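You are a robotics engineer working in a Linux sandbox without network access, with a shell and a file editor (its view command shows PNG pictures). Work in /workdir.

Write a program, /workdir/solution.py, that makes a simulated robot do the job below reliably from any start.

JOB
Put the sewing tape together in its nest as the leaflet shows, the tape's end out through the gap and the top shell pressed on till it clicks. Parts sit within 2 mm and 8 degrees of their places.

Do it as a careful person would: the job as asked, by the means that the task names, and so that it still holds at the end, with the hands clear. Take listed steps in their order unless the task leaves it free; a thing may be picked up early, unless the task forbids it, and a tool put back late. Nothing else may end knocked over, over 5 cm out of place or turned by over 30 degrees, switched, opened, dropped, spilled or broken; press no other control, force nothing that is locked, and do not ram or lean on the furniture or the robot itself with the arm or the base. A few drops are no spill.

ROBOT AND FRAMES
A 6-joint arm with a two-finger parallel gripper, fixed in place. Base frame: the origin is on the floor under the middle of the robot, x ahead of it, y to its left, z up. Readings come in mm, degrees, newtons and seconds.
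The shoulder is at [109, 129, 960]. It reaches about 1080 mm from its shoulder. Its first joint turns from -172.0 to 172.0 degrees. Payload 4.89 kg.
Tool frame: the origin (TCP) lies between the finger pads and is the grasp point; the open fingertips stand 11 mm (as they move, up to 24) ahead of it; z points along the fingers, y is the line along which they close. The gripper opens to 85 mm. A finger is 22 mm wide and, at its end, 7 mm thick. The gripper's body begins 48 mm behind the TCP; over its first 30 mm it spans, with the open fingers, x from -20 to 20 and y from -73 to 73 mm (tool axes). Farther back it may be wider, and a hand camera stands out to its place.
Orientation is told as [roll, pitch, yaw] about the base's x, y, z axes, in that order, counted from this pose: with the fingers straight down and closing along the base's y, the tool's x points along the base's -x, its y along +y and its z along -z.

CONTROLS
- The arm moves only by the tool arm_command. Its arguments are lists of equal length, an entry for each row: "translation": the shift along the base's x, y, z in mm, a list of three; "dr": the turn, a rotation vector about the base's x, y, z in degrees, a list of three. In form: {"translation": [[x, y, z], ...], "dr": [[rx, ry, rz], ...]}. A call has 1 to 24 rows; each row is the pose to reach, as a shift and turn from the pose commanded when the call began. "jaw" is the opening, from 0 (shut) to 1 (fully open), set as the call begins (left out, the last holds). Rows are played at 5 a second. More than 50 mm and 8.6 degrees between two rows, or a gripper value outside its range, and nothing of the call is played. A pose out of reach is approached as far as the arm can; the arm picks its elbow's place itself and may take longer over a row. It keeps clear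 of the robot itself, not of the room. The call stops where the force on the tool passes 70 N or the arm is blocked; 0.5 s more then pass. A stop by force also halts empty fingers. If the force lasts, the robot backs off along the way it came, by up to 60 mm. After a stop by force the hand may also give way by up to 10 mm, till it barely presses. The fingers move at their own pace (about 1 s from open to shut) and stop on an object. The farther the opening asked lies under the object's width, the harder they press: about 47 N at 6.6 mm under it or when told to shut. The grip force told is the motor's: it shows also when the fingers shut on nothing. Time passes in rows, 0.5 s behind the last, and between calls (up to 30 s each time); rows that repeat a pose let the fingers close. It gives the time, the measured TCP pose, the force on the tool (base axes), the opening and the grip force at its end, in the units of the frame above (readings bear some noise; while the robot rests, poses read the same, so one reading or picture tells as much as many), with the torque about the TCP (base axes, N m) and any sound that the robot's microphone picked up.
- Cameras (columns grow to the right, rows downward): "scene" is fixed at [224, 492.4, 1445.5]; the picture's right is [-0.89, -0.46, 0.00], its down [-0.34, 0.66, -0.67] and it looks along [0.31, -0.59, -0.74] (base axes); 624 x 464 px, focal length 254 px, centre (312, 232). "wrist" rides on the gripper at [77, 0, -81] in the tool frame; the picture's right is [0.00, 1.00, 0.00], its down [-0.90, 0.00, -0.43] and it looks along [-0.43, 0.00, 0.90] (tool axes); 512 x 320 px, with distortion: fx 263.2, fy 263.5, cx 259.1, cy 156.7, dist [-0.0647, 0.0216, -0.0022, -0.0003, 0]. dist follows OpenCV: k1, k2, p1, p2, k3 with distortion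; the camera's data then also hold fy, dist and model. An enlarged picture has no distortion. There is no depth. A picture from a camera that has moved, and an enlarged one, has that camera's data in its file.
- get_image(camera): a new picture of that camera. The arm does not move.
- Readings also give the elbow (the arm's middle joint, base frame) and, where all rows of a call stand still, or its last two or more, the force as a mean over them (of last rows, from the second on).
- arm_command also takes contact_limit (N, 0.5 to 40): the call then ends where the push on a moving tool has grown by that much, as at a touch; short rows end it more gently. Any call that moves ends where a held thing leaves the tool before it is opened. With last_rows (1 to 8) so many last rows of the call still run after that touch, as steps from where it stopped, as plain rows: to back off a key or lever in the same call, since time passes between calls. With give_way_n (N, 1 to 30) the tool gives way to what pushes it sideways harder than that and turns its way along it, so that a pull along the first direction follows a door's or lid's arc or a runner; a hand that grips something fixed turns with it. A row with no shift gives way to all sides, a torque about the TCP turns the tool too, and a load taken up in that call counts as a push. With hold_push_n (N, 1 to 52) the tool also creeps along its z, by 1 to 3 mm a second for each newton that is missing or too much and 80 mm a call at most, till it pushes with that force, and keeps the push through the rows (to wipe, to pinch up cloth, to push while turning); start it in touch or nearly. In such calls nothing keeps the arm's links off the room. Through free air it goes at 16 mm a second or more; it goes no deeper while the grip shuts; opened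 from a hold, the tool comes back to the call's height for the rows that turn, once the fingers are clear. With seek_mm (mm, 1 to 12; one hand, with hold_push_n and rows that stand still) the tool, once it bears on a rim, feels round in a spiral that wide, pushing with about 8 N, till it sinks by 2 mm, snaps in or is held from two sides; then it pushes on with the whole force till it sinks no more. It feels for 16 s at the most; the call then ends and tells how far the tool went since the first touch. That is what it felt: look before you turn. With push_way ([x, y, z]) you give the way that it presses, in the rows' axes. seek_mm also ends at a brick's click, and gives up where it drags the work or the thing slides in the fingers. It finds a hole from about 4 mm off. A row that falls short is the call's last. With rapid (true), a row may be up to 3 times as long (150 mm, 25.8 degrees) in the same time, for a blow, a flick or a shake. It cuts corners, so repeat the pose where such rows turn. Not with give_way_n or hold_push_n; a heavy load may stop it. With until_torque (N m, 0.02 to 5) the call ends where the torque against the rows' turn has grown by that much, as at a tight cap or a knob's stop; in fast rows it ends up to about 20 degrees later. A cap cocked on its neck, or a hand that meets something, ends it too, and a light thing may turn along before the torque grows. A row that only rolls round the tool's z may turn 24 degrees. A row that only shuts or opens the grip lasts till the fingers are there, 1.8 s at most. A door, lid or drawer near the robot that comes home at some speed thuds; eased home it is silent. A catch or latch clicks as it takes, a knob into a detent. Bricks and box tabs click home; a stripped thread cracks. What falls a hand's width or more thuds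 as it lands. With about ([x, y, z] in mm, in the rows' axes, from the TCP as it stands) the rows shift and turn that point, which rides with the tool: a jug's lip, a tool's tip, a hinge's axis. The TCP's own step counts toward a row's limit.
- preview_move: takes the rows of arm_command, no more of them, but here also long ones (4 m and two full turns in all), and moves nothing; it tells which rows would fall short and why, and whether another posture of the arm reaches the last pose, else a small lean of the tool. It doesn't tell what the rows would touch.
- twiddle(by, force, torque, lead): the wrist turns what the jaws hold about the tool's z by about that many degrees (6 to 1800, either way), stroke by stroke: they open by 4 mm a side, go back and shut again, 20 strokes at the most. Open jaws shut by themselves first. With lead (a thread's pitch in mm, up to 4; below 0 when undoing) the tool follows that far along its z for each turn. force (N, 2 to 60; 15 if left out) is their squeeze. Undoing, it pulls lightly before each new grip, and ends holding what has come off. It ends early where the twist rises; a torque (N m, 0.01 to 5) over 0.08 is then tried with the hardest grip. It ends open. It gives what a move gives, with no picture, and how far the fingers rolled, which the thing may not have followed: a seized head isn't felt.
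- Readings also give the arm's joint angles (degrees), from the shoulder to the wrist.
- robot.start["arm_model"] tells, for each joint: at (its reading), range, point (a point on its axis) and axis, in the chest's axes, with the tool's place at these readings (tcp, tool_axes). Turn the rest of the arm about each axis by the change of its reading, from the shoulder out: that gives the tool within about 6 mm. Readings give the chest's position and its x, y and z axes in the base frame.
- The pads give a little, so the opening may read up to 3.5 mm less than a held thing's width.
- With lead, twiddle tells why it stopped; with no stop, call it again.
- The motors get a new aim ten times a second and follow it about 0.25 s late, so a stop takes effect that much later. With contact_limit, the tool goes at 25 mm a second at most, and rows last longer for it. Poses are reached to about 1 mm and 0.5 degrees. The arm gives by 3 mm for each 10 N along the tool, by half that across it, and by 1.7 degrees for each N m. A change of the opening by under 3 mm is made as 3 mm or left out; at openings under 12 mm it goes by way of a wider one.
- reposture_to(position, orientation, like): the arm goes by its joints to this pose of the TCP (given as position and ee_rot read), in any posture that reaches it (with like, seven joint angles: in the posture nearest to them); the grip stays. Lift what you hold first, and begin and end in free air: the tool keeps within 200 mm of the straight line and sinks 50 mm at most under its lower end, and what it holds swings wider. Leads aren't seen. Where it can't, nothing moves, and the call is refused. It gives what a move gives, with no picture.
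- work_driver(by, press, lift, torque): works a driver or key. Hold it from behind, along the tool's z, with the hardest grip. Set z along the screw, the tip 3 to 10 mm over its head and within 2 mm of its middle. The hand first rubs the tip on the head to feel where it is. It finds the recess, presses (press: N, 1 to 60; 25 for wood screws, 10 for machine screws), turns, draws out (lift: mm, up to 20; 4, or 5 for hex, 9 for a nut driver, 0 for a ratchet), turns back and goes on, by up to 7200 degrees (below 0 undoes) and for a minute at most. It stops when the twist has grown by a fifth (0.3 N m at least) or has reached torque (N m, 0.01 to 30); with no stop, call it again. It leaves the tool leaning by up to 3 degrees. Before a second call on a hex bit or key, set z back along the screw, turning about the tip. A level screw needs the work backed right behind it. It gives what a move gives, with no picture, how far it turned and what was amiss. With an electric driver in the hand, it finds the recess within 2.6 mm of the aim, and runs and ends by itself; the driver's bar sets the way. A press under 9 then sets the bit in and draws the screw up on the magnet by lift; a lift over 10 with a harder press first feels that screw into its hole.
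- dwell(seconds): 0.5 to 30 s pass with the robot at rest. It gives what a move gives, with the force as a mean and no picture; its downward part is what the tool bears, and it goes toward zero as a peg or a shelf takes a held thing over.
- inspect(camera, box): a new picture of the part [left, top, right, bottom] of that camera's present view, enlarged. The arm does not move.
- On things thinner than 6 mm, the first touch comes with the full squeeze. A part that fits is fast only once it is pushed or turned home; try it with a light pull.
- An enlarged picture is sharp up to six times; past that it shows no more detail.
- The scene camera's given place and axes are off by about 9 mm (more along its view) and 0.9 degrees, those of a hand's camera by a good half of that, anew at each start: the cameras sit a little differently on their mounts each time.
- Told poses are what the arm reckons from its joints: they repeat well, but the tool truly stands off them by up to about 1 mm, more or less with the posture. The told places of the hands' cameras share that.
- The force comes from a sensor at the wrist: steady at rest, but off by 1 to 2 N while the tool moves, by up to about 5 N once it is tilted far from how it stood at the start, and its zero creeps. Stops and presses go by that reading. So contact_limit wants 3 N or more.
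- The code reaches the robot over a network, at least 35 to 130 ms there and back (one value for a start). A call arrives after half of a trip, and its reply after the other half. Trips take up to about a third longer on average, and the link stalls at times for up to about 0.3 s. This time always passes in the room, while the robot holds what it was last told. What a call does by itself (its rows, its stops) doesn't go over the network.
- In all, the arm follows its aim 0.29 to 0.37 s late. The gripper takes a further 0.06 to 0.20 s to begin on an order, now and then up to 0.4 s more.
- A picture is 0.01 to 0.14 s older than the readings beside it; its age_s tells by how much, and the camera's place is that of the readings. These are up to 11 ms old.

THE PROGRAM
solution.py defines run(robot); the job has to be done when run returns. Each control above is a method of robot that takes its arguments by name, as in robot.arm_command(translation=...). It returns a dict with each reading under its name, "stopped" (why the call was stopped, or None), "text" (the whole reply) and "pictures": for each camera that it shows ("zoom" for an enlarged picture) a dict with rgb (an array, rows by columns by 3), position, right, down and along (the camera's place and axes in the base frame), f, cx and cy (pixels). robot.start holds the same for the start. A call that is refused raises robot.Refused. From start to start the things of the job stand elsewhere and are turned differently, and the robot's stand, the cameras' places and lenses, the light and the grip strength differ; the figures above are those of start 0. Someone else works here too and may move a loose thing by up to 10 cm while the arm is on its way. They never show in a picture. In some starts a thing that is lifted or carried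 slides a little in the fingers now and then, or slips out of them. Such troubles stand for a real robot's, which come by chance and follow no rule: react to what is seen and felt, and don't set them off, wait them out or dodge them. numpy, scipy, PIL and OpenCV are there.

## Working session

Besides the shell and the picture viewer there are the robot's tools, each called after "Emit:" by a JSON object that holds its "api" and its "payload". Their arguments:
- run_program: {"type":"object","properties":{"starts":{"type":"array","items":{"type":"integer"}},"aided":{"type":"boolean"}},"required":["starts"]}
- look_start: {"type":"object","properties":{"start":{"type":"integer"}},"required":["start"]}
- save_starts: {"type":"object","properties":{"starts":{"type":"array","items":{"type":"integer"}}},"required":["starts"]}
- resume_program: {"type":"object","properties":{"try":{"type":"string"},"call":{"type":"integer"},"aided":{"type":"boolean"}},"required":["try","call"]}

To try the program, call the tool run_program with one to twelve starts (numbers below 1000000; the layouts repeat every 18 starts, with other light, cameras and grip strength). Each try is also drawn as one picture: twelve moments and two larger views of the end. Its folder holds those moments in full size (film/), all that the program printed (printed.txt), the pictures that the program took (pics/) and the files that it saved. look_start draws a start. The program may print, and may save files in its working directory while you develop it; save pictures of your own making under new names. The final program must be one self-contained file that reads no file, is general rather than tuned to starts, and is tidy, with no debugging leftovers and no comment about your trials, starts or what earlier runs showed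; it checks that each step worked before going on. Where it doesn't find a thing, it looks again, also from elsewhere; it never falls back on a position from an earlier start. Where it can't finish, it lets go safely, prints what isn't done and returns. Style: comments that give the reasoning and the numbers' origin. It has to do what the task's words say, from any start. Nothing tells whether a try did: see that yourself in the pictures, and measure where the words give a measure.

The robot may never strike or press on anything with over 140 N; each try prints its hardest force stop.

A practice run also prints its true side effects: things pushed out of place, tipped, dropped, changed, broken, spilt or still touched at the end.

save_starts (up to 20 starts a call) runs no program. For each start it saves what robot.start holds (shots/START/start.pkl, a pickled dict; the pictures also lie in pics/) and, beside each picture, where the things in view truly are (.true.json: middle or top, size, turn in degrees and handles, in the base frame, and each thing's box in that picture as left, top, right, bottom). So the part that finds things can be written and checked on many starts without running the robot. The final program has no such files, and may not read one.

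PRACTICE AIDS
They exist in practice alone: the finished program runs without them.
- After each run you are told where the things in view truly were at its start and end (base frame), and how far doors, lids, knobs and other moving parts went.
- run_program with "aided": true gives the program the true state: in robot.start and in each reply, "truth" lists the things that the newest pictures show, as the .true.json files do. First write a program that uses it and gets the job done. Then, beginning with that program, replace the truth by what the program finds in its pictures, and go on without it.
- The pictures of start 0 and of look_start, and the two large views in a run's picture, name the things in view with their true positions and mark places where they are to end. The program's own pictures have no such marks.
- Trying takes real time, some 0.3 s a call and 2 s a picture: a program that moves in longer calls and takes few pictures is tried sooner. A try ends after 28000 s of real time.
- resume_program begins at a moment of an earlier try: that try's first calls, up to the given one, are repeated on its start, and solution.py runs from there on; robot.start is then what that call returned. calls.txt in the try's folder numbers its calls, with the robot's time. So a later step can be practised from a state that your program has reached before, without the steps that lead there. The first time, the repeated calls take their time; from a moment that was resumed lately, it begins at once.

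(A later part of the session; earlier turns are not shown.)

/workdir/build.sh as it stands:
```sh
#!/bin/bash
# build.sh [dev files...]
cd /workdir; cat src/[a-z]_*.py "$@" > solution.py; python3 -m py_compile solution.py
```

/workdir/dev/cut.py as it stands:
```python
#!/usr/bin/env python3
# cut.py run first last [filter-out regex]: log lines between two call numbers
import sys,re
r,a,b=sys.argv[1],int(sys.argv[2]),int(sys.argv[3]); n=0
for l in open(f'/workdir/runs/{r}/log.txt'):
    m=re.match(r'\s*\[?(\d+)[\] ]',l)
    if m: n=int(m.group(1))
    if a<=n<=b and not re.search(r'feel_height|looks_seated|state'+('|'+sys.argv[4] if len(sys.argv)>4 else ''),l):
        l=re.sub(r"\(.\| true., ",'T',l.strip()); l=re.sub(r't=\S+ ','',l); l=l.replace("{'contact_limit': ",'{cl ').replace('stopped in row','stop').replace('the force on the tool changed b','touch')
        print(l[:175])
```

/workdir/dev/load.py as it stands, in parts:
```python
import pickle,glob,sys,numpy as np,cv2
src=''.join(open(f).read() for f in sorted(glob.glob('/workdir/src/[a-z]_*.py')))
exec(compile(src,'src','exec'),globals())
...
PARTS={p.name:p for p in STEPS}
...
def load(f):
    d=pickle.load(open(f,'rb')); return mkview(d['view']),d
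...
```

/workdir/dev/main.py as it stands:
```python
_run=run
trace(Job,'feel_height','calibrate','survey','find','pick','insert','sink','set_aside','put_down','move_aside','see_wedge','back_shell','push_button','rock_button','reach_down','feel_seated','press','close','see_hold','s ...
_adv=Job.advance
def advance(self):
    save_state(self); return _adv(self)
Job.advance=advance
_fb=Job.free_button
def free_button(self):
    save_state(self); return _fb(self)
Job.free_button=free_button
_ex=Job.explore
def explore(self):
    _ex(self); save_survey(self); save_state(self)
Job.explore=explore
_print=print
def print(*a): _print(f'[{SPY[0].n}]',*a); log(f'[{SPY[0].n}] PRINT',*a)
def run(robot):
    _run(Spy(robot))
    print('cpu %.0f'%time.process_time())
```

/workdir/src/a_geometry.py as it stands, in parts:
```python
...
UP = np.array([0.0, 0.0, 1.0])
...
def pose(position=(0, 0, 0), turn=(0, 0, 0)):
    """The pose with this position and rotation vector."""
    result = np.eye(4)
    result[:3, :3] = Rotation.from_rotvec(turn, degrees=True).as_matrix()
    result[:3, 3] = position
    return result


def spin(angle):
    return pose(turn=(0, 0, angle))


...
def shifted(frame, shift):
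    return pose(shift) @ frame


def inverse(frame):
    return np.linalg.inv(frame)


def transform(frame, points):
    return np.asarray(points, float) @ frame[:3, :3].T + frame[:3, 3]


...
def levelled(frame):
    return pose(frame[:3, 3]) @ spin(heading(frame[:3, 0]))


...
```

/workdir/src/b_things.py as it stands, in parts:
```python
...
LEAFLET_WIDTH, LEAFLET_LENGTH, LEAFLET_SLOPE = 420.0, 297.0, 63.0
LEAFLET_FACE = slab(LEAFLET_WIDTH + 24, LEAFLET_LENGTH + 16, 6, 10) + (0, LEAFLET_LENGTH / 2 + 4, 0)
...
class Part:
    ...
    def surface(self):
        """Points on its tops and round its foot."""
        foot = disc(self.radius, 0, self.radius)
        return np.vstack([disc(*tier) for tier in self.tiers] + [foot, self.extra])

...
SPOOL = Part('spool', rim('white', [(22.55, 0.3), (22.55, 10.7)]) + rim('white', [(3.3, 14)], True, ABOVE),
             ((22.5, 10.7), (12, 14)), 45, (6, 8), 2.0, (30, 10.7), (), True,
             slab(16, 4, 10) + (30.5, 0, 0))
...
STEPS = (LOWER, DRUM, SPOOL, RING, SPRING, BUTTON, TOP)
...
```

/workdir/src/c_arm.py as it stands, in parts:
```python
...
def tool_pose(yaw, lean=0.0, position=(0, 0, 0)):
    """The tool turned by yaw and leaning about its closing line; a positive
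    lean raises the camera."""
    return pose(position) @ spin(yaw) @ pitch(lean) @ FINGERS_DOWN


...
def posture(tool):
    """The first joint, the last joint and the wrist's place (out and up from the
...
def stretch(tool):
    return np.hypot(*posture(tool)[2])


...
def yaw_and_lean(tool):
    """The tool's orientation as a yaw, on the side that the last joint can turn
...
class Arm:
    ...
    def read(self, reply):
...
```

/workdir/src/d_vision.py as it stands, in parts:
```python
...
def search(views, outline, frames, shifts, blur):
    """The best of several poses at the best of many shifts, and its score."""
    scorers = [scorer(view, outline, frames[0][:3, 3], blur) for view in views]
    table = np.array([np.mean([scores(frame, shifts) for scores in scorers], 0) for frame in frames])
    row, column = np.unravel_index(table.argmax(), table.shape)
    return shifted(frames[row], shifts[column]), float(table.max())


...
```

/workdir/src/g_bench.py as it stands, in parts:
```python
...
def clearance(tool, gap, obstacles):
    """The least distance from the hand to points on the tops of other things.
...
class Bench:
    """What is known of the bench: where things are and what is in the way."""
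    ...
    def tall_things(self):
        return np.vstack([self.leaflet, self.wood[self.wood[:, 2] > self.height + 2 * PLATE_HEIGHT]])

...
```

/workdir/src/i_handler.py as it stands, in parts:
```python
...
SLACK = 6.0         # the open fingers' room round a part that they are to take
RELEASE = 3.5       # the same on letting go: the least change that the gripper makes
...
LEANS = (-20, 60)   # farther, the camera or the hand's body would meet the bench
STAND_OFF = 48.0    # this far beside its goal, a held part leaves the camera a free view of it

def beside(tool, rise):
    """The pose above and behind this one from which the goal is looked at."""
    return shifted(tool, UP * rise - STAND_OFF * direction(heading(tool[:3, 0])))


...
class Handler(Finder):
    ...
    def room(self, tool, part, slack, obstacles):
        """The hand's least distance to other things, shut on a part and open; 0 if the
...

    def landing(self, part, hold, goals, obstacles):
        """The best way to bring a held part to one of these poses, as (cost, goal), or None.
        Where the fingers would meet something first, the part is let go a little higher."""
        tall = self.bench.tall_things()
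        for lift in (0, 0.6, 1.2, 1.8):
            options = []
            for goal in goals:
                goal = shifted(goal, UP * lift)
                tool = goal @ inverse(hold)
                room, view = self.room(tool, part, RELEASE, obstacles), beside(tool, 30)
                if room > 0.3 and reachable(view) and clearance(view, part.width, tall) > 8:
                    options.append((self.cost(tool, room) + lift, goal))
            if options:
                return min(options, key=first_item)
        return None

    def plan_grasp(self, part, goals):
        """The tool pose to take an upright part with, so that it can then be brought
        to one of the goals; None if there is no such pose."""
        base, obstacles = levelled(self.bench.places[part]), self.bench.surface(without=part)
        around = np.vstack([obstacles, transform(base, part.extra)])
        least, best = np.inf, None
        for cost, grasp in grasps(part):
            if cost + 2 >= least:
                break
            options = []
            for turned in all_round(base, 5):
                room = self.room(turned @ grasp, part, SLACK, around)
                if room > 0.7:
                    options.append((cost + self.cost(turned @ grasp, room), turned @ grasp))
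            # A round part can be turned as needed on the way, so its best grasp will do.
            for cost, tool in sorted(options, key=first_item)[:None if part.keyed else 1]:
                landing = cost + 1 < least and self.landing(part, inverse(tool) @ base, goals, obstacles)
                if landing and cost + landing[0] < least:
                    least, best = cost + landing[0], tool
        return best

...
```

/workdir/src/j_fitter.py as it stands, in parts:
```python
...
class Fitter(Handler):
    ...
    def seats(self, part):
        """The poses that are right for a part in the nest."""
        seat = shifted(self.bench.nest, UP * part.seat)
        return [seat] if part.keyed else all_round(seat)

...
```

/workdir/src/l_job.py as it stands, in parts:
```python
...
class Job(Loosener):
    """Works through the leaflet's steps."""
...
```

Emit:
{"api": "run_program", "payload": {"starts": [52,11], "aided": true}}

```text
start 52: the program ran to its end; ended at 615 s after 582 calls; force stops 0; side effects: none; picture: runs/058_start52/film.png
truly, at the start (base frame, mm): lower tape shell middle [595.0, 101.0, 740.0], turned -142.0 degrees; spring drum middle [703.0, 361.0, 734.0], turned -151.0 degrees; tape spool middle [493.0, 263.0, 737.0], turned 160.0 degrees; brake ring middle [894.0, 264.0, 751.0], turned -4.0 degrees; rewind button middle [791.0, 360.0, 735.0], turned 169.0 degrees; top tape shell middle [687.0, 140.0, 738.0], turned -8.0 degrees; sewing tape leaflet middle [689.0, 538.0, 863.0], turned 8.0 degrees
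truly, at the end (base frame, mm): lower tape shell middle [595.0, 101.0, 740.0], turned -142.0 degrees; spring drum middle [703.0, 361.0, 734.0], turned -151.0 degrees; tape spool middle [493.0, 263.0, 737.0], turned 160.0 degrees; brake ring middle [894.0, 264.0, 751.0], turned -4.0 degrees; button spring middle [752.0, 363.0, 733.0], turned -82.0 degrees; rewind button middle [791.0, 360.0, 735.0], turned 169.0 degrees; top tape shell middle [687.0, 140.0, 738.0], turned -8.0 degrees; small parts board middle [867.0, 238.0, 741.0], turned -4.0 degrees; press ram middle [1127.0, 327.0, 797.0], turned 0.0 degrees; eyelet die middle [1127.0, 265.0, 754.0], turned 0.0 degrees; return spring middle [1155.0, 205.0, 755.0], turned 0.0 degrees; tooling rack middle [1155.0, 265.0, 752.0], turned 0.0 degrees; stop screw middle [1183.0, 265.0, 759.0], turned 0.0 degrees; clamp knob middle [1183.0, 327.0, 763.0], turned 0.0 degrees; sewing tape leaflet middle [689.0, 538.0, 863.0], turned 8.0 degrees
truly, parts that move: door lever turns from 0 (shut) to 40 (open) degrees: -0 at the start, -0 to -0 on the way, -0 at the end; light switch rocker turns from -7 (shut) to 7 (open) degrees: 7 at the start, 7 to 7 on the way, 7 at the end
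[121] {'name': 'sewing tape leaflet', 'centre': [689.0, 538.0, 863.0], 'size': [420.0, 193.0, 265.0], 'yaw': 8.0, 'tilt': 0, 'foot_top_z': [730.0, 995.0]}
[580] the rewind button is nowhere to be seen
[582] {'name': 'sewing tape leaflet', 'centre': [689.0, 538.0, 863.0], 'size': [420.0, 193.0, 265.0], 'yaw': 8.0, 'tilt': 0, 'foot_top_z': [730.0, 995.0]}

start 11: the program ran to its end; ended at 806 s after 599 calls; force stops 0; side effects: none; picture: runs/058_start11/film.png
truly, at the start (base frame, mm): lower tape shell middle [488.0, 75.0, 740.0], turned -164.0 degrees; spring drum middle [962.0, 272.0, 734.0], turned 64.0 degrees; tape spool middle [633.0, 132.0, 737.0], turned 28.0 degrees; rewind button middle [842.0, 190.0, 735.0], turned 70.0 degrees; top tape shell middle [650.0, -4.0, 738.0], turned -62.0 degrees
truly, at the end (base frame, mm): lower tape shell middle [488.0, 75.0, 740.0], turned -164.0 degrees; spring drum middle [962.0, 272.0, 734.0], turned 64.0 degrees; tape spool middle [633.0, 132.0, 737.0], turned 28.0 degrees; brake ring middle [939.0, 57.0, 751.0], turned -4.0 degrees; button spring middle [1010.0, 108.0, 733.0], turned 138.0 degrees; rewind button middle [842.0, 190.0, 735.0], turned 70.0 degrees; top tape shell middle [650.0, -4.0, 738.0], turned -62.0 degrees; small parts board middle [912.0, 31.0, 741.0], turned -4.0 degrees; tooling rack middle [1205.0, 115.0, 752.0], turned 0.0 degrees; die shoe middle [1310.0, 27.0, 735.0], turned 0.0 degrees; sewing tape leaflet middle [689.0, 393.0, 863.0], turned -7.0 degrees
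truly, parts that move: light switch rocker turns from -7 (shut) to 7 (open) degrees: 7 at the start, 7 to 7 on the way, 7 at the end
[115] {'name': 'sewing tape leaflet', 'centre': [689.0, 393.0, 863.0], 'size': [420.0, 193.0, 265.0], 'yaw': -7.0, 'tilt': 0, 'foot_top_z': [730.0, 995.0]}
[597] the rewind button is nowhere to be seen
[599] {'name': 'sewing tape leaflet', 'centre': [689.0, 393.0, 863.0], 'size': [420.0, 193.0, 265.0], 'yaw': -7.0, 'tilt': 0, 'foot_top_z': [730.0, 995.0]}
```

```bash
cd /workdir && ./build.sh && grep -n -i -E "truth|pickle|open\(|debug|trial|start [0-9]" solution.py; awk 'length>110' solution.py; wc -l solution.py; md5sum solution.py; cp solution.py final_v2.py
```

```text
1949 solution.py
4ebaa3aa0feb387d2f719bb0a004145c  solution.py
```

Emit:
{"api": "run_program", "payload": {"starts": [57,58,59,60,61,62,63,64,65,66,67,68]}}

```text
start 57: the program ran to its end; ended at 633 s after 355 calls; force stops 0; side effects: none; picture: runs/059_start57/film.png
truly, at the start (base frame, mm): lower tape shell middle [469.0, 361.0, 740.0], turned -141.0 degrees; spring drum middle [650.0, 370.0, 734.0], turned 165.0 degrees; tape spool middle [507.0, 188.0, 737.0], turned 16.0 degrees; brake ring middle [836.0, 273.0, 751.0], turned -14.0 degrees; rewind button middle [675.0, 345.0, 735.0], turned 53.0 degrees; top tape shell middle [649.0, 148.0, 738.0], turned 135.0 degrees; small parts board middle [805.0, 251.0, 741.0], turned -14.0 degrees
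truly, at the end (base frame, mm): lower tape shell middle [660.0, 273.0, 752.0], turned 0.0 degrees; tape spool middle [660.0, 262.0, 751.0], turned -1.0 degrees; rewind button middle [660.0, 269.0, 765.0], turned 50.0 degrees; top tape shell middle [660.0, 270.0, 757.0], turned 1.0 degrees; small parts board middle [805.0, 251.0, 741.0], turned -14.0 degrees; sewing tape leaflet middle [605.0, 533.0, 863.0], turned -4.0 degrees; press ram middle [1077.0, 327.0, 797.0], turned 0.0 degrees
The sewing tape is put together and its top shell is pressed home.

start 58: the program ran to its end; ended at 577 s after 307 calls; force stops 0; side effects: none; picture: runs/059_start58/film.png
truly, at the start (base frame, mm): lower tape shell middle [862.0, 87.0, 740.0], turned 132.0 degrees; spring drum middle [635.0, 157.0, 734.0], turned 165.0 degrees; tape spool middle [622.0, 271.0, 737.0], turned 116.0 degrees; brake ring middle [1067.0, 232.0, 751.0], turned 21.0 degrees; rewind button middle [735.0, 49.0, 735.0], turned 177.0 degrees; top tape shell middle [726.0, 315.0, 738.0], turned -68.0 degrees
truly, at the end (base frame, mm): lower tape shell middle [860.0, 223.0, 752.0], turned 0.0 degrees; tape spool middle [860.0, 212.0, 751.0], turned -4.0 degrees; rewind button middle [861.0, 219.0, 765.0], turned -138.0 degrees; top tape shell middle [860.0, 220.0, 757.0], turned 2.0 degrees; small parts board middle [1054.0, 197.0, 741.0], turned 21.0 degrees; sewing tape leaflet middle [841.0, 502.0, 863.0], turned -10.0 degrees; press ram middle [1277.0, 277.0, 797.0], turned 0.0 degrees; eyelet die middle [1277.0, 215.0, 754.0], turned 0.0 degrees
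The sewing tape is put together and its top shell is pressed home.

start 59: the program ran to its end; ended at 593 s after 339 calls; force stops 0; side effects: none; picture: runs/059_start59/film.png
truly, at the start (base frame, mm): lower tape shell middle [574.0, 227.0, 740.0], turned 167.0 degrees; tape spool middle [694.0, 166.0, 737.0], turned 67.0 degrees; top tape shell middle [477.0, 414.0, 738.0], turned -143.0 degrees; door lever middle [139.0, 822.0, 1021.0], turned to -0.0 degrees (shut 0.0, open 40.0)
truly, at the end (base frame, mm): lower tape shell middle [660.0, 324.0, 752.0], turned 1.0 degrees; tape spool middle [660.0, 312.0, 751.0], turned -1.0 degrees; rewind button middle [660.0, 320.0, 765.0], turned -71.0 degrees; top tape shell middle [660.0, 320.0, 757.0], turned -1.0 degrees; small parts board middle [857.0, 294.0, 741.0], turned 0.0 degrees; sewing tape leaflet middle [658.0, 584.0, 863.0], turned 3.0 degrees; press ram middle [1077.0, 377.0, 797.0], turned 0.0 degrees
truly, parts that move: door lever turns from 0 (shut) to 40 (open) degrees: -0 at the start, -0 to -0 on the way, -0 at the end
The sewing tape is put together and its top shell is pressed home.

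start 60: the program ran to its end; ended at 568 s after 300 calls; force stops 0; side effects: none; picture: runs/059_start60/film.png
truly, at the start (base frame, mm): lower tape shell middle [573.0, 120.0, 740.0], turned 97.0 degrees; spring drum middle [593.0, 321.0, 734.0], turned 99.0 degrees; tape spool middle [574.0, 256.0, 737.0], turned 116.0 degrees; brake ring middle [974.0, 332.0, 751.0], turned -12.0 degrees; button spring middle [675.0, 255.0, 733.0], turned 166.0 degrees; rewind button middle [869.0, 171.0, 735.0], turned 26.0 degrees; top tape shell middle [762.0, 182.0, 738.0], turned -102.0 degrees; sewing tape leaflet middle [730.0, 535.0, 863.0], turned -10.0 degrees
truly, at the end (base frame, mm): lower tape shell middle [761.0, 274.0, 752.0], turned 0.0 degrees; tape spool middle [761.0, 262.0, 751.0], turned 0.0 degrees; rewind button middle [761.0, 270.0, 765.0], turned 115.0 degrees; top tape shell middle [761.0, 270.0, 757.0], turned -1.0 degrees; small parts board middle [944.0, 309.0, 741.0], turned -12.0 degrees; sewing tape leaflet middle [730.0, 535.0, 863.0], turned -10.0 degrees; press ram middle [1177.0, 327.0, 797.0], turned 0.0 degrees
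The sewing tape is put together and its top shell is pressed home.

start 61: the program ran to its end; ended at 745 s after 410 calls; force stops 0; side effects: none; picture: runs/059_start61/film.png
truly, at the start (base frame, mm): lower tape shell middle [757.0, 64.0, 740.0], turned 128.0 degrees; tape spool middle [660.0, 116.0, 737.0], turned -41.0 degrees; rewind button middle [843.0, 111.0, 747.0], turned -83.0 degrees; top tape shell middle [851.0, 78.0, 738.0], turned -46.0 degrees; sewing tape leaflet middle [773.0, 469.0, 863.0], turned 6.0 degrees
truly, at the end (base frame, mm): lower tape shell middle [811.0, 223.0, 752.0], turned 0.0 degrees; tape spool middle [810.0, 212.0, 751.0], turned 1.0 degrees; rewind button middle [811.0, 220.0, 765.0], turned 108.0 degrees; top tape shell middle [811.0, 220.0, 757.0], turned 0.0 degrees; small parts board middle [982.0, 150.0, 741.0], turned 27.0 degrees; sewing tape leaflet middle [773.0, 469.0, 863.0], turned 6.0 degrees; press ram middle [1227.0, 277.0, 797.0], turned 0.0 degrees
the spool cannot be fitted as it is held; trying again
The sewing tape is put together and its top shell is pressed home.

start 62: the program ran to its end; ended at 597 s after 333 calls; force stops 0; side effects: none; picture: runs/059_start62/film.png
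truly, at the start (base frame, mm): lower tape shell middle [773.0, 77.0, 740.0], turned -114.0 degrees; spring drum middle [770.0, 307.0, 734.0], turned 178.0 degrees; tape spool middle [581.0, 176.0, 737.0], turned -68.0 degrees; rewind button middle [851.0, 122.0, 735.0], turned 138.0 degrees; top tape shell middle [710.0, 267.0, 738.0], turned -6.0 degrees; door lever middle [289.0, 722.0, 1021.0], turned to -0.0 degrees (shut 0.0, open 40.0)
truly, at the end (base frame, mm): lower tape shell middle [811.0, 223.0, 752.0], turned -1.0 degrees; tape spool middle [810.0, 212.0, 751.0], turned 1.0 degrees; rewind button middle [811.0, 220.0, 765.0], turned -176.0 degrees; top tape shell middle [811.0, 220.0, 757.0], turned 1.0 degrees; small parts board middle [947.0, 163.0, 741.0], turned 0.0 degrees; sewing tape leaflet middle [817.0, 492.0, 863.0], turned 11.0 degrees; press ram middle [1227.0, 277.0, 797.0], turned 0.0 degrees
truly, parts that move: door lever turns from 0 (shut) to 40 (open) degrees: -0 at the start, -0 to -0 on the way, -0 at the end
the button spring is no longer where it was; trying again
The sewing tape is put together and its top shell is pressed home.

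start 63: the program ran to its end; ended at 1014 s after 597 calls; force stops 0; side effects: none; picture: runs/059_start63/film.png
truly, at the start (base frame, mm): lower tape shell middle [806.0, 97.0, 740.0], turned -140.0 degrees; spring drum middle [847.0, 173.0, 734.0], turned -158.0 degrees; tape spool middle [759.0, 325.0, 737.0], turned 175.0 degrees; top tape shell middle [678.0, 335.0, 738.0], turned 24.0 degrees
truly, at the end (base frame, mm): lower tape shell middle [761.0, 224.0, 752.0], turned 0.0 degrees; tape spool middle [761.0, 213.0, 751.0], turned 2.0 degrees; rewind button middle [761.0, 220.0, 765.0], turned 140.0 degrees; top tape shell middle [761.0, 220.0, 757.0], turned 0.0 degrees; small parts board middle [952.0, 272.0, 741.0], turned 18.0 degrees; sewing tape leaflet middle [721.0, 500.0, 863.0], turned 5.0 degrees; press ram middle [1177.0, 277.0, 797.0], turned 0.0 degrees
the lower shell does not go in; trying again
The sewing tape is put together and its top shell is pressed home.

start 64: the program ran to its end; ended at 543 s after 301 calls; force stops 0; side effects: none; picture: runs/059_start64/film.png
truly, at the start (base frame, mm): lower tape shell middle [618.0, 8.0, 740.0], turned 141.0 degrees; tape spool middle [692.0, 104.0, 737.0], turned -24.0 degrees; top tape shell middle [714.0, 210.0, 738.0], turned -176.0 degrees; door lever middle [289.0, 622.0, 1021.0], turned to -0.0 degrees (shut 0.0, open 40.0); light switch rocker middle [650.0, 583.0, 1193.0], turned to 7.0 degrees (shut -7.0, open 7.0); door middle [0.0, 622.0, 999.0], turned to 0.0 degrees (shut 0.0, open 100.0)
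truly, at the end (base frame, mm): lower tape shell middle [811.0, 123.0, 752.0], turned 0.0 degrees; tape spool middle [810.0, 112.0, 751.0], turned -1.0 degrees; rewind button middle [811.0, 119.0, 765.0], turned -162.0 degrees; top tape shell middle [811.0, 120.0, 757.0], turned 0.0 degrees; small parts board middle [977.0, 156.0, 741.0], turned 10.0 degrees; sewing tape leaflet middle [898.0, 402.0, 863.0], turned -4.0 degrees; press ram middle [1227.0, 177.0, 797.0], turned 0.0 degrees
truly, parts that move: door lever turns from 0 (shut) to 40 (open) degrees: -0 at the start, -0 to -0 on the way, -0 at the end; light switch rocker turns from -7 (shut) to 7 (open) degrees: 7 at the start, 7 to 7 on the way, 7 at the end; door turns from 0 (shut) to 100 (open) degrees: 0 at the start, 0 to 0 on the way, 0 at the end
The sewing tape is put together and its top shell is pressed home.

start 65: the program ran to its end; ended at 617 s after 343 calls; force stops 0; side effects: none; picture: runs/059_start65/film.png
truly, at the start (base frame, mm): lower tape shell middle [488.0, 75.0, 740.0], turned -164.0 degrees; tape spool middle [633.0, 132.0, 737.0], turned 28.0 degrees; brake ring middle [939.0, 57.0, 751.0], turned -4.0 degrees; rewind button middle [843.0, 190.0, 735.0], turned 70.0 degrees; top tape shell middle [650.0, -4.0, 738.0], turned -62.0 degrees; sewing tape leaflet middle [689.0, 393.0, 863.0], turned -7.0 degrees; door lever middle [239.0, 622.0, 1021.0], turned to -0.0 degrees (shut 0.0, open 40.0)
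truly, at the end (base frame, mm): lower tape shell middle [761.0, 124.0, 752.0], turned 1.0 degrees; tape spool middle [760.0, 112.0, 751.0], turned 0.0 degrees; rewind button middle [761.0, 120.0, 765.0], turned 116.0 degrees; top tape shell middle [761.0, 120.0, 757.0], turned 0.0 degrees; small parts board middle [912.0, 31.0, 741.0], turned -4.0 degrees; sewing tape leaflet middle [689.0, 393.0, 863.0], turned -7.0 degrees; press ram middle [1177.0, 177.0, 797.0], turned 0.0 degrees
truly, parts that move: door lever turns from 0 (shut) to 40 (open) degrees: -0 at the start, -0 to -0 on the way, -0 at the end
the spool cannot be fitted as it is held; trying again
the spool cannot be fitted as it is held; trying again
The sewing tape is put together and its top shell is pressed home.

start 66: the program ran to its end; ended at 608 s after 341 calls; force stops 0; side effects: none; picture: runs/059_start66/film.png
truly, at the start (base frame, mm): lower tape shell middle [940.0, 103.0, 740.0], turned 0.0 degrees; tape spool middle [615.0, 230.0, 737.0], turned -90.0 degrees; brake ring middle [1019.0, 249.0, 751.0], turned 8.0 degrees; top tape shell middle [716.0, 76.0, 738.0], turned -159.0 degrees
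truly, at the end (base frame, mm): lower tape shell middle [810.0, 174.0, 752.0], turned 0.0 degrees; tape spool middle [810.0, 162.0, 751.0], turned -2.0 degrees; rewind button middle [811.0, 170.0, 765.0], turned 128.0 degrees; top tape shell middle [810.0, 170.0, 757.0], turned -1.0 degrees; small parts board middle [998.0, 218.0, 741.0], turned 8.0 degrees; sewing tape leaflet middle [772.0, 456.0, 863.0], turned 3.0 degrees; press ram middle [1227.0, 227.0, 797.0], turned 0.0 degrees
the rewind button is no longer where it was; trying again
The sewing tape is put together and its top shell is pressed home.

start 67: the program ran to its end; ended at 840 s after 483 calls; force stops 0; side effects: none; picture: runs/059_start67/film.png
truly, at the start (base frame, mm): lower tape shell middle [687.0, 371.0, 740.0], turned 32.0 degrees; tape spool middle [458.0, 270.0, 737.0], turned -2.0 degrees; brake ring middle [872.0, 334.0, 751.0], turned -36.0 degrees; button spring middle [613.0, 255.0, 745.0], turned 147.0 degrees; top tape shell middle [755.0, 170.0, 738.0], turned -56.0 degrees; sewing tape leaflet middle [668.0, 549.0, 863.0], turned -7.0 degrees
truly, at the end (base frame, mm): lower tape shell middle [660.0, 274.0, 752.0], turned 1.0 degrees; tape spool middle [660.0, 263.0, 751.0], turned 0.0 degrees; rewind button middle [660.0, 270.0, 765.0], turned 128.0 degrees; top tape shell middle [660.0, 270.0, 757.0], turned 1.0 degrees; small parts board middle [835.0, 326.0, 741.0], turned -36.0 degrees; sewing tape leaflet middle [668.0, 549.0, 863.0], turned -7.0 degrees; press ram middle [1077.0, 327.0, 797.0], turned 0.0 degrees; eyelet die middle [1077.0, 265.0, 754.0], turned 0.0 degrees
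The sewing tape is put together and its top shell is pressed home.

start 68: the program ran to its end; ended at 594 s after 329 calls; force stops 0; side effects: none; picture: runs/059_start68/film.png
truly, at the start (base frame, mm): lower tape shell middle [701.0, 27.0, 740.0], turned 111.0 degrees; spring drum middle [569.0, 122.0, 734.0], turned -97.0 degrees; tape spool middle [587.0, 259.0, 737.0], turned -9.0 degrees; brake ring middle [919.0, 185.0, 751.0], turned 11.0 degrees; rewind button middle [568.0, 6.0, 735.0], turned 97.0 degrees; top tape shell middle [669.0, 274.0, 738.0], turned 23.0 degrees
truly, at the end (base frame, mm): lower tape shell middle [710.0, 174.0, 752.0], turned 1.0 degrees; tape spool middle [711.0, 162.0, 751.0], turned 1.0 degrees; rewind button middle [711.0, 170.0, 765.0], turned 51.0 degrees; top tape shell middle [711.0, 170.0, 757.0], turned 0.0 degrees; small parts board middle [900.0, 152.0, 741.0], turned 11.0 degrees; sewing tape leaflet middle [684.0, 431.0, 863.0], turned -1.0 degrees; press ram middle [1127.0, 227.0, 797.0], turned 0.0 degrees; eyelet die middle [1127.0, 165.0, 754.0], turned 0.0 degrees
the button spring is no longer where it was; trying again
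The sewing tape is put together and its top shell is pressed home.
```

```bash
cd /workdir && cat > /tmp/w/pl.py <<'E'
exec(open('/workdir/dev/load.py').read())
import re,types
def mk(d,k):
    for f in sorted(glob.glob(d+'/state_*.pkl'),key=lambda f:int(re.search(r'state_(\d+)',f).group(1))):
        s=pickle.load(open(f,'rb')); b=s['bench']
        if len(b['seated'])==k and STEPS[k].name in b['places'] and len(b['places'])==7: break
    else: return None
    j=Job.__new__(Job); j.bench=Bench(); j.bench.__dict__.update(b); j.bench.seated=[PARTS[n] for n in b['seated']]; j.bench.places={PARTS[n]:f for n,f in b['places'].items()}
    t=s['T']['sewing tape leaflet']
    j.bench.leaflet=transform(pose(np.r_[t['centre'][:2],730])@spin(t['yaw'])@pose((0,-96.5,0))@pose(turn=(LEAFLET_SLOPE,0,0)),LEAFLET_FACE)
    j.arm=types.SimpleNamespace(tool=s['aim'],aim=s['aim'],gap=50); j.held=None
    return j
if __name__=='__main__':
  for d in sys.argv[1:]:
    for k in (0,2,6):
        j=mk('/workdir/runs/'+d,k); p=STEPS[k]
        if j is None: continue
        tool=j.plan_grasp(p,j.seats(p))
        if tool is None: print(d,p.name,None); continue
        hold=inverse(tool)@levelled(j.bench.places[p]); ob=j.bench.surface(p)
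        c,goal=j.landing(p,hold,j.seats(p),ob); T=goal@inverse(hold); V=beside(T,30)
        print(d,p.name,'yaw %.0f'%yaw_and_lean(T)[0],'room %.2f'%j.room(T,p,RELEASE,ob),'view clr %.1f'%clearance(V,p.width,j.bench.tall_things()),'last %.1f %.1f'%(posture(T)[1],posture(V)[1]),'stretch %.0f %.0f'%(stretch(T),stretch(V)))
E
python3 /tmp/w/pl.py 052_start7 039_start11 057_start46 057_start22 044_start12
```

```text
052_start7 lower shell yaw -90 room 5.04 view clr 100.0 last 96.2 92.6 stretch 671 662
052_start7 spool yaw 95 room 11.84 view clr 100.0 last -88.8 -85.2 stretch 672 686
052_start7 top shell yaw 145 room 4.27 view clr 96.1 last -138.8 -136.3 stretch 672 646
039_start11 lower shell yaw 90 room 5.04 view clr 100.0 last -91.6 -87.7 stretch 599 611
039_start11 spool yaw 115 room 12.19 view clr 100.0 last -116.6 -113.0 stretch 600 592
039_start11 top shell yaw 45 room 4.48 view clr 100.0 last -46.6 -43.9 stretch 600 643
057_start46 lower shell yaw -90 room 5.04 view clr 100.0 last 88.5 84.9 stretch 650 647
057_start46 spool yaw -70 room 11.00 view clr 100.0 last 68.5 65.2 stretch 650 665
057_start46 top shell yaw 70 room 4.50 view clr 100.0 last -71.5 -68.1 stretch 650 678
057_start22 lower shell yaw -90 room 5.04 view clr 100.0 last 96.0 92.6 stretch 720 712
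057_start22 spool yaw 50 room 12.44 view clr 100.0 last -44.0 -41.8 stretch 721 764
057_start22 top shell yaw 150 room 4.05 view clr 100.0 last -144.0 -141.9 stretch 721 691
044_start12 lower shell yaw -90 room 5.04 view clr 100.0 last 92.9 89.3 stretch 659 652
044_start12 spool yaw -55 room 11.72 view clr 100.0 last 57.9 54.9 stretch 660 682
044_start12 top shell yaw 40 room 3.95 view clr 100.0 last -37.1 -35.0 stretch 660 706
```

```bash
cd /workdir && python3 dev/cut.py 057_start46 190 204 | cut -c1-170; cat > /tmp/w/pl2.py <<'E'
import sys; sys.argv=sys.argv[:1]
exec(open('/tmp/w/pl.py').read())
for d in ('052_start7','039_start11','057_start46'):
    j=mk('/workdir/runs/'+d,2); p=SPOOL
    for yaw in (-150,-90,0,90,150):
        j.arm.tool=tool_pose(yaw,0,j.bench.places[p][:3,3]+UP*60)
        tool=j.plan_grasp(p,j.seats(p))
        hold=inverse(tool)@levelled(j.bench.places[p]); ob=j.bench.surface(p)
        c,goal=j.landing(p,hold,j.seats(p),ob); T=goal@inverse(hold); V=beside(T,30)
        print(d,yaw,'pick yaw %.0f room %.1f'%(yaw_and_lean(tool)[0],j.room(tool,p,SLACK,np.vstack([ob,transform(j.bench.places[p],p.extra)]))),'yaw %.0f'%yaw_and_lean(T)[0],'room %.2f'%j.room(T,p,RELEASE,ob),'view clr %.1f'%clearance(V,p.width,j.bench.tall_things()),'last %.1f %.1f'%(posture(T)[1],posture(V)[1]),'stretch %.0f %.0f'%(stretch(T),stretch(V)))
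E
python3 /tmp/w/pl2.py
```

```text
190 rows=9 {'jaw': 1.0} -> [689.9, 56.7, 791.8] [0.2, 11.7, -94.7] F=[0.2, 1.3, 0.5] gap=85.2 g=0.1
191 rows=6  -> [696.7, 136.6, 811.8] [0.0, 0.2, -94.8] F=[-0.6, -0.2, -0.2] gap=85.2 g=0.0
[193] #75 rec1 spool [695.26 111.86 729.96] yaw -113.6 slant 1.9 match 0.94 T[692.0, 105.0, 737.0], [730.0, 744.0], -24.0, 0)
[193] #76 rec1 spool [695.3  111.87 729.92] yaw -180.0 slant 2.3 match 0.94 T[692.0, 105.0, 737.0], [730.0, 744.0], -24.0, 0)
[193] > pick spool
194 rows=6 {'jaw': 0.6} -> [696.8, 136.4, 811.8] [0.0, 0.2, -94.8] F=[-0.8, -0.3, 0.0] gap=51.3 g=0.2
195 rows=4  -> [695.1, 112.0, 787.0] [0.0, 0.2, -93.8] F=[-0.4, -0.1, 0.0] gap=51.3 g=0.1
[195] > confirm spool
[197] #77 confirm spool [694.77 111.9  729.68] yaw -113.9 slant 0.0 match 0.62 T[692.0, 105.0, 737.0], [730.0, 744.0], -24.0, 0)
[197] #78 confirm spool [694.95 112.67 731.01] yaw -113.9 slant 0.3 match 0.93 T[692.0, 105.0, 737.0], [730.0, 744.0], -24.0, 0)
198 rows=2  -> [695.2, 111.9, 768.0] [0.0, 0.2, -93.8] F=[-0.6, 0.1, 0.4] gap=51.3 g=0.2
[198] > reach_down spool
199 rows=15 {cl 3.5} -> [695.4, 112.2, 750.9] [0.0, 0.2, -93.8] F=[-0.2, 0.4, 0.1] gap=51.3 g=0.1 stop 14: touch
200 rows=5  -> [695.4, 112.1, 757.7] [-0.1, -0.2, -93.8] F=[-0.4, 0.0, -0.5] gap=51.3 g=0.1
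[200] < reach_down 0.39
201 rows=4 {'jaw': 0.482} -> [695.4, 112.0, 757.7] [-0.2, -0.2, -93.8] F=[-0.1, -0.1, -0.5] gap=45.3 g=27.9
202 rows=6 {cl 15} -> [695.1, 112.1, 773.1] [-0.1, -0.2, -93.8] F=[0.1, -0.1, -0.5] gap=45.3 g=28.5
[202] > insert spool
[202] ! insert: the spool cannot be fitted as it is held
[202] PRINT the spool cannot be fitted as it is held; trying again
[202] > set_aside
203 rows=8  -> [660.0, 120.3, 775.3] [0.1, -0.2, -90.2] F=[-0.9, -0.2, -0.3] gap=45.3 g=27.8
204 rows=17 {cl 3.5} -> [660.5, 120.3, 757.8] [0.1, -0.2, -90.2] F=[-0.1, -0.1, 0.3] gap=45.3 g=28.4 stop 14: touch
052_start7 -150 pick yaw -151 room 16.0 yaw -110 room 11.72 view clr 100.0 last 116.2 112.9 stretch 672 648
052_start7 -90 pick yaw -101 room 12.1 yaw -60 room 12.03 view clr 100.0 last 66.2 63.0 stretch 672 688
052_start7 0 pick yaw 19 room 12.1 yaw 60 room 11.74 view clr 95.1 last -53.8 -51.0 stretch 672 711
052_start7 90 pick yaw 79 room 12.1 yaw 120 room 12.03 view clr 98.2 last -113.8 -110.4 stretch 672 665
052_start7 150 pick yaw 79 room 12.1 yaw 120 room 12.03 view clr 98.2 last -113.8 -110.4 stretch 672 665
039_start11 -150 pick yaw -91 room 12.1 yaw -120 room 12.02 view clr 100.0 last 118.4 114.8 stretch 600 574
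039_start11 -90 pick yaw -76 room 17.9 yaw -105 room 12.02 view clr 100.0 last 103.4 99.5 stretch 600 585
039_start11 0 pick yaw -31 room 12.1 yaw -60 room 12.23 view clr 100.0 last 58.4 55.2 stretch 600 622
039_start11 90 pick yaw 99 room 16.0 yaw 70 room 12.01 view clr 100.0 last -71.6 -67.9 stretch 600 628
039_start11 150 pick yaw 149 room 12.1 yaw 120 room 12.23 view clr 100.0 last -121.6 -118.1 stretch 600 588
057_start46 -150 pick yaw -94 room 16.1 yaw -70 room 11.00 view clr 100.0 last 68.5 65.2 stretch 650 665
057_start46 -90 pick yaw -94 room 16.1 yaw -70 room 11.00 view clr 100.0 last 68.5 65.2 stretch 650 665
057_start46 0 pick yaw -94 room 16.1 yaw -70 room 11.00 view clr 100.0 last 68.5 65.2 stretch 650 665
057_start46 90 pick yaw 86 room 16.1 yaw 110 room 11.00 view clr 100.0 last -111.5 -108.0 stretch 650 646
057_start46 150 pick yaw 86 room 16.1 yaw 110 room 11.00 view clr 100.0 last -111.5 -108.0 stretch 650 646
```

```bash
cd /workdir && cat > /tmp/w/pl3.py <<'E'
import sys; sys.argv=sys.argv[:1]
exec(open('/tmp/w/pl.py').read())
for d in ('052_start7','039_start11','057_start46'):
  for k in range(7):
    j=mk('/workdir/runs/'+d,k); p=STEPS[k]
    if j is None: continue
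    tool=j.plan_grasp(p,j.seats(p)); ob=j.bench.surface(p); out=[]
    if tool is None: continue
    for dz in (0,-.3,-.6,-.9,-1.2):
        hold=inverse(shifted(tool@pose(turn=(.2,.2,0)),UP*dz))@levelled(j.bench.places[p]); r=j.landing(p,hold,j.seats(p),ob)
        out.append(None if r is None else round(float(r[1][2,3]-j.seats(p)[0][2,3]),1))
    print(d,p.name,out)
E
python3 /tmp/w/pl3.py; python3 - <<'E'
def sub(f, a, b):
    p='/workdir/src/'+f; s=open(p).read(); assert s.count(a)==1,(f,a,s.count(a)); open(p,'w').write(s.replace(a,b))
sub('i_handler.py','''    def landing(self, part, hold, goals, obstacles):''','''    def landing(self, part, hold, goals, obstacles, lifts=LIFTS):''')
sub('i_handler.py','''for lift in (0, 0.6, 1.2, 1.8):''','''for lift in lifts:''')
sub('i_handler.py','''STAND_OFF = 48.0''','''LIFTS = (0, 0.6, 1.2, 1.8, 2.4)     # heights over its goal at which a part may be let go
STAND_OFF = 48.0''')
sub('i_handler.py','''            # A round part can be turned as needed on the way, so its best grasp will do.
            for cost, tool in sorted(options, key=first_item)[:None if part.keyed else 1]:
                landing = cost + 1 < least and self.landing(part, inverse(tool) @ base, goals, obstacles)
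''','''            # A round part can be turned as needed on the way, so its best grasp will do.
            # The last lift is kept in reserve for a grip that turns out lower than planned.
            for cost, tool in sorted(options, key=first_item)[:None if part.keyed else 1]:
                hold = inverse(tool) @ base
                landing = cost + 1 < least and self.landing(part, hold, goals, obstacles, LIFTS[:-1])
''')
E
echo; python3 /tmp/w/pl3.py | grep spool
```

```text
052_start7 lower shell [0.0, 0.0, 0.0, 0.0, 0.6]
052_start7 spring drum [0.0, 0.0, 0.0, 0.0, 0.0]
052_start7 spool [1.8, 1.8, None, None, None]
052_start7 brake ring [1.8, 1.8, None, None, None]
052_start7 button spring [0.0, 0.6, 0.6, 1.2, 1.2]
052_start7 rewind button [0.0, 0.0, 0.0, 0.0, 0.0]
052_start7 top shell [0.0, 0.0, 0.0, 0.0, 0.0]
039_start11 lower shell [0.0, 0.0, 0.0, 0.0, 0.6]
039_start11 spring drum [0.0, 0.0, 0.0, 0.0, 0.0]
039_start11 spool [1.8, 1.8, None, None, None]
039_start11 brake ring [1.8, 1.8, None, None, None]
039_start11 button spring [0.0, 0.6, 0.6, 1.2, 1.2]
039_start11 rewind button [0.0, 0.0, 0.0, 0.0, 0.0]
039_start11 top shell [0.0, 0.0, 0.0, 0.0, 0.0]
057_start46 lower shell [0.0, 0.0, 0.0, 0.0, 0.6]
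057_start46 spring drum [0.0, 0.0, 0.0, 0.0, 0.0]
057_start46 spool [1.8, None, None, None, None]
057_start46 brake ring [1.8, 1.8, None, None, None]
057_start46 button spring [0.6, 1.2, 1.2, 1.8, 1.8]
057_start46 rewind button [0.0, 0.0, 0.0, 0.0, 0.0]
057_start46 top shell [0.0, 0.0, 0.0, 0.0, 0.0]

052_start7 spool [1.8, 1.8, 2.4, 2.4, None]
039_start11 spool [1.8, 1.8, 2.4, 2.4, None]
057_start46 spool [1.8, 2.4, 2.4, None, None]
```

View /workdir/runs/059_start63/film.png

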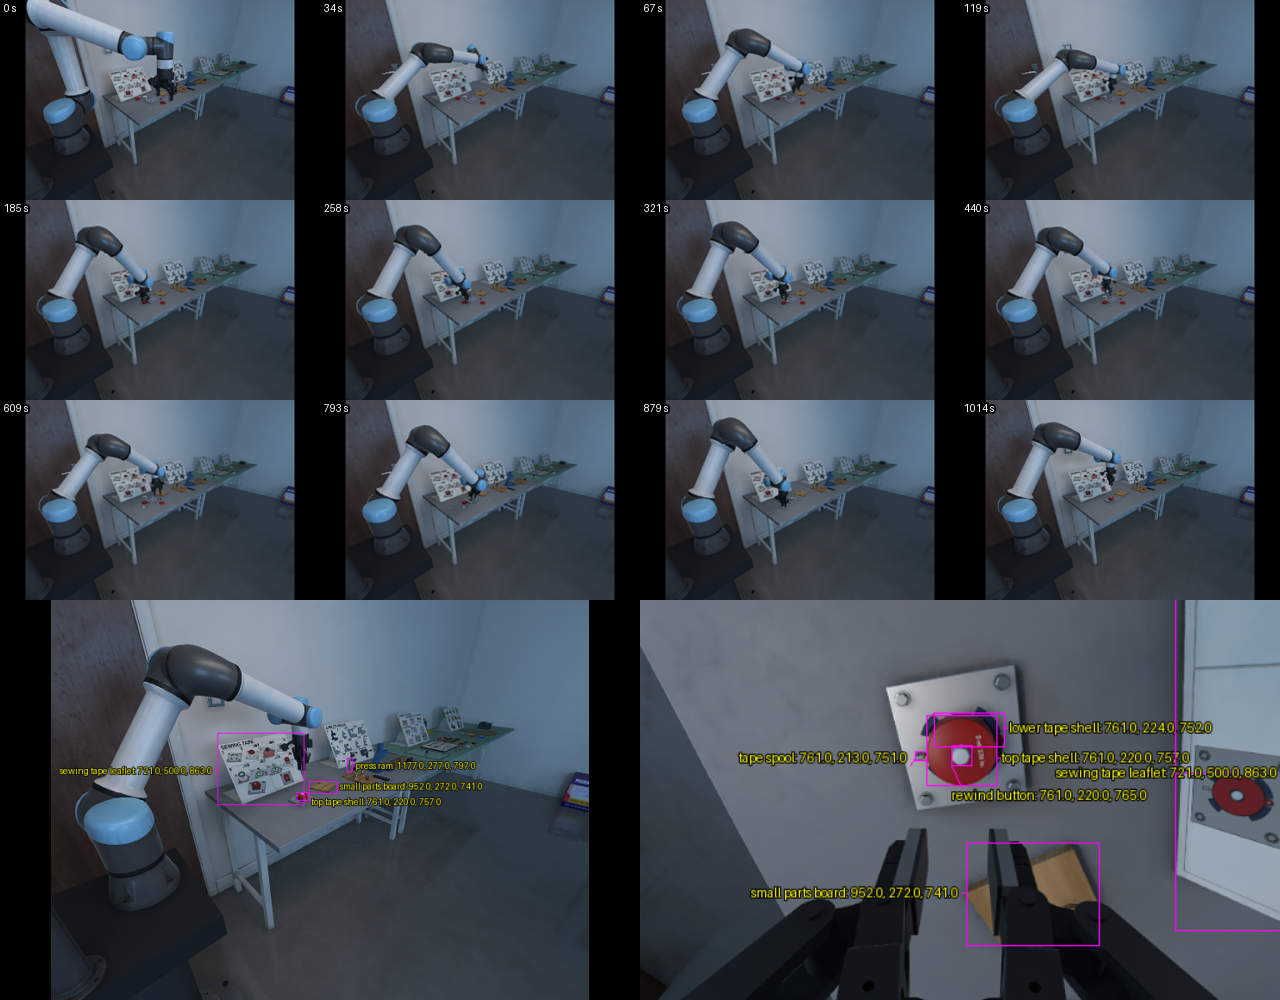

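```bash
cd /workdir && df -h . | tail -1 && ./build.sh dev/hook.py dev/main.py
```

```text
/dev/vda        252G  8.3G   73G  11% /
```

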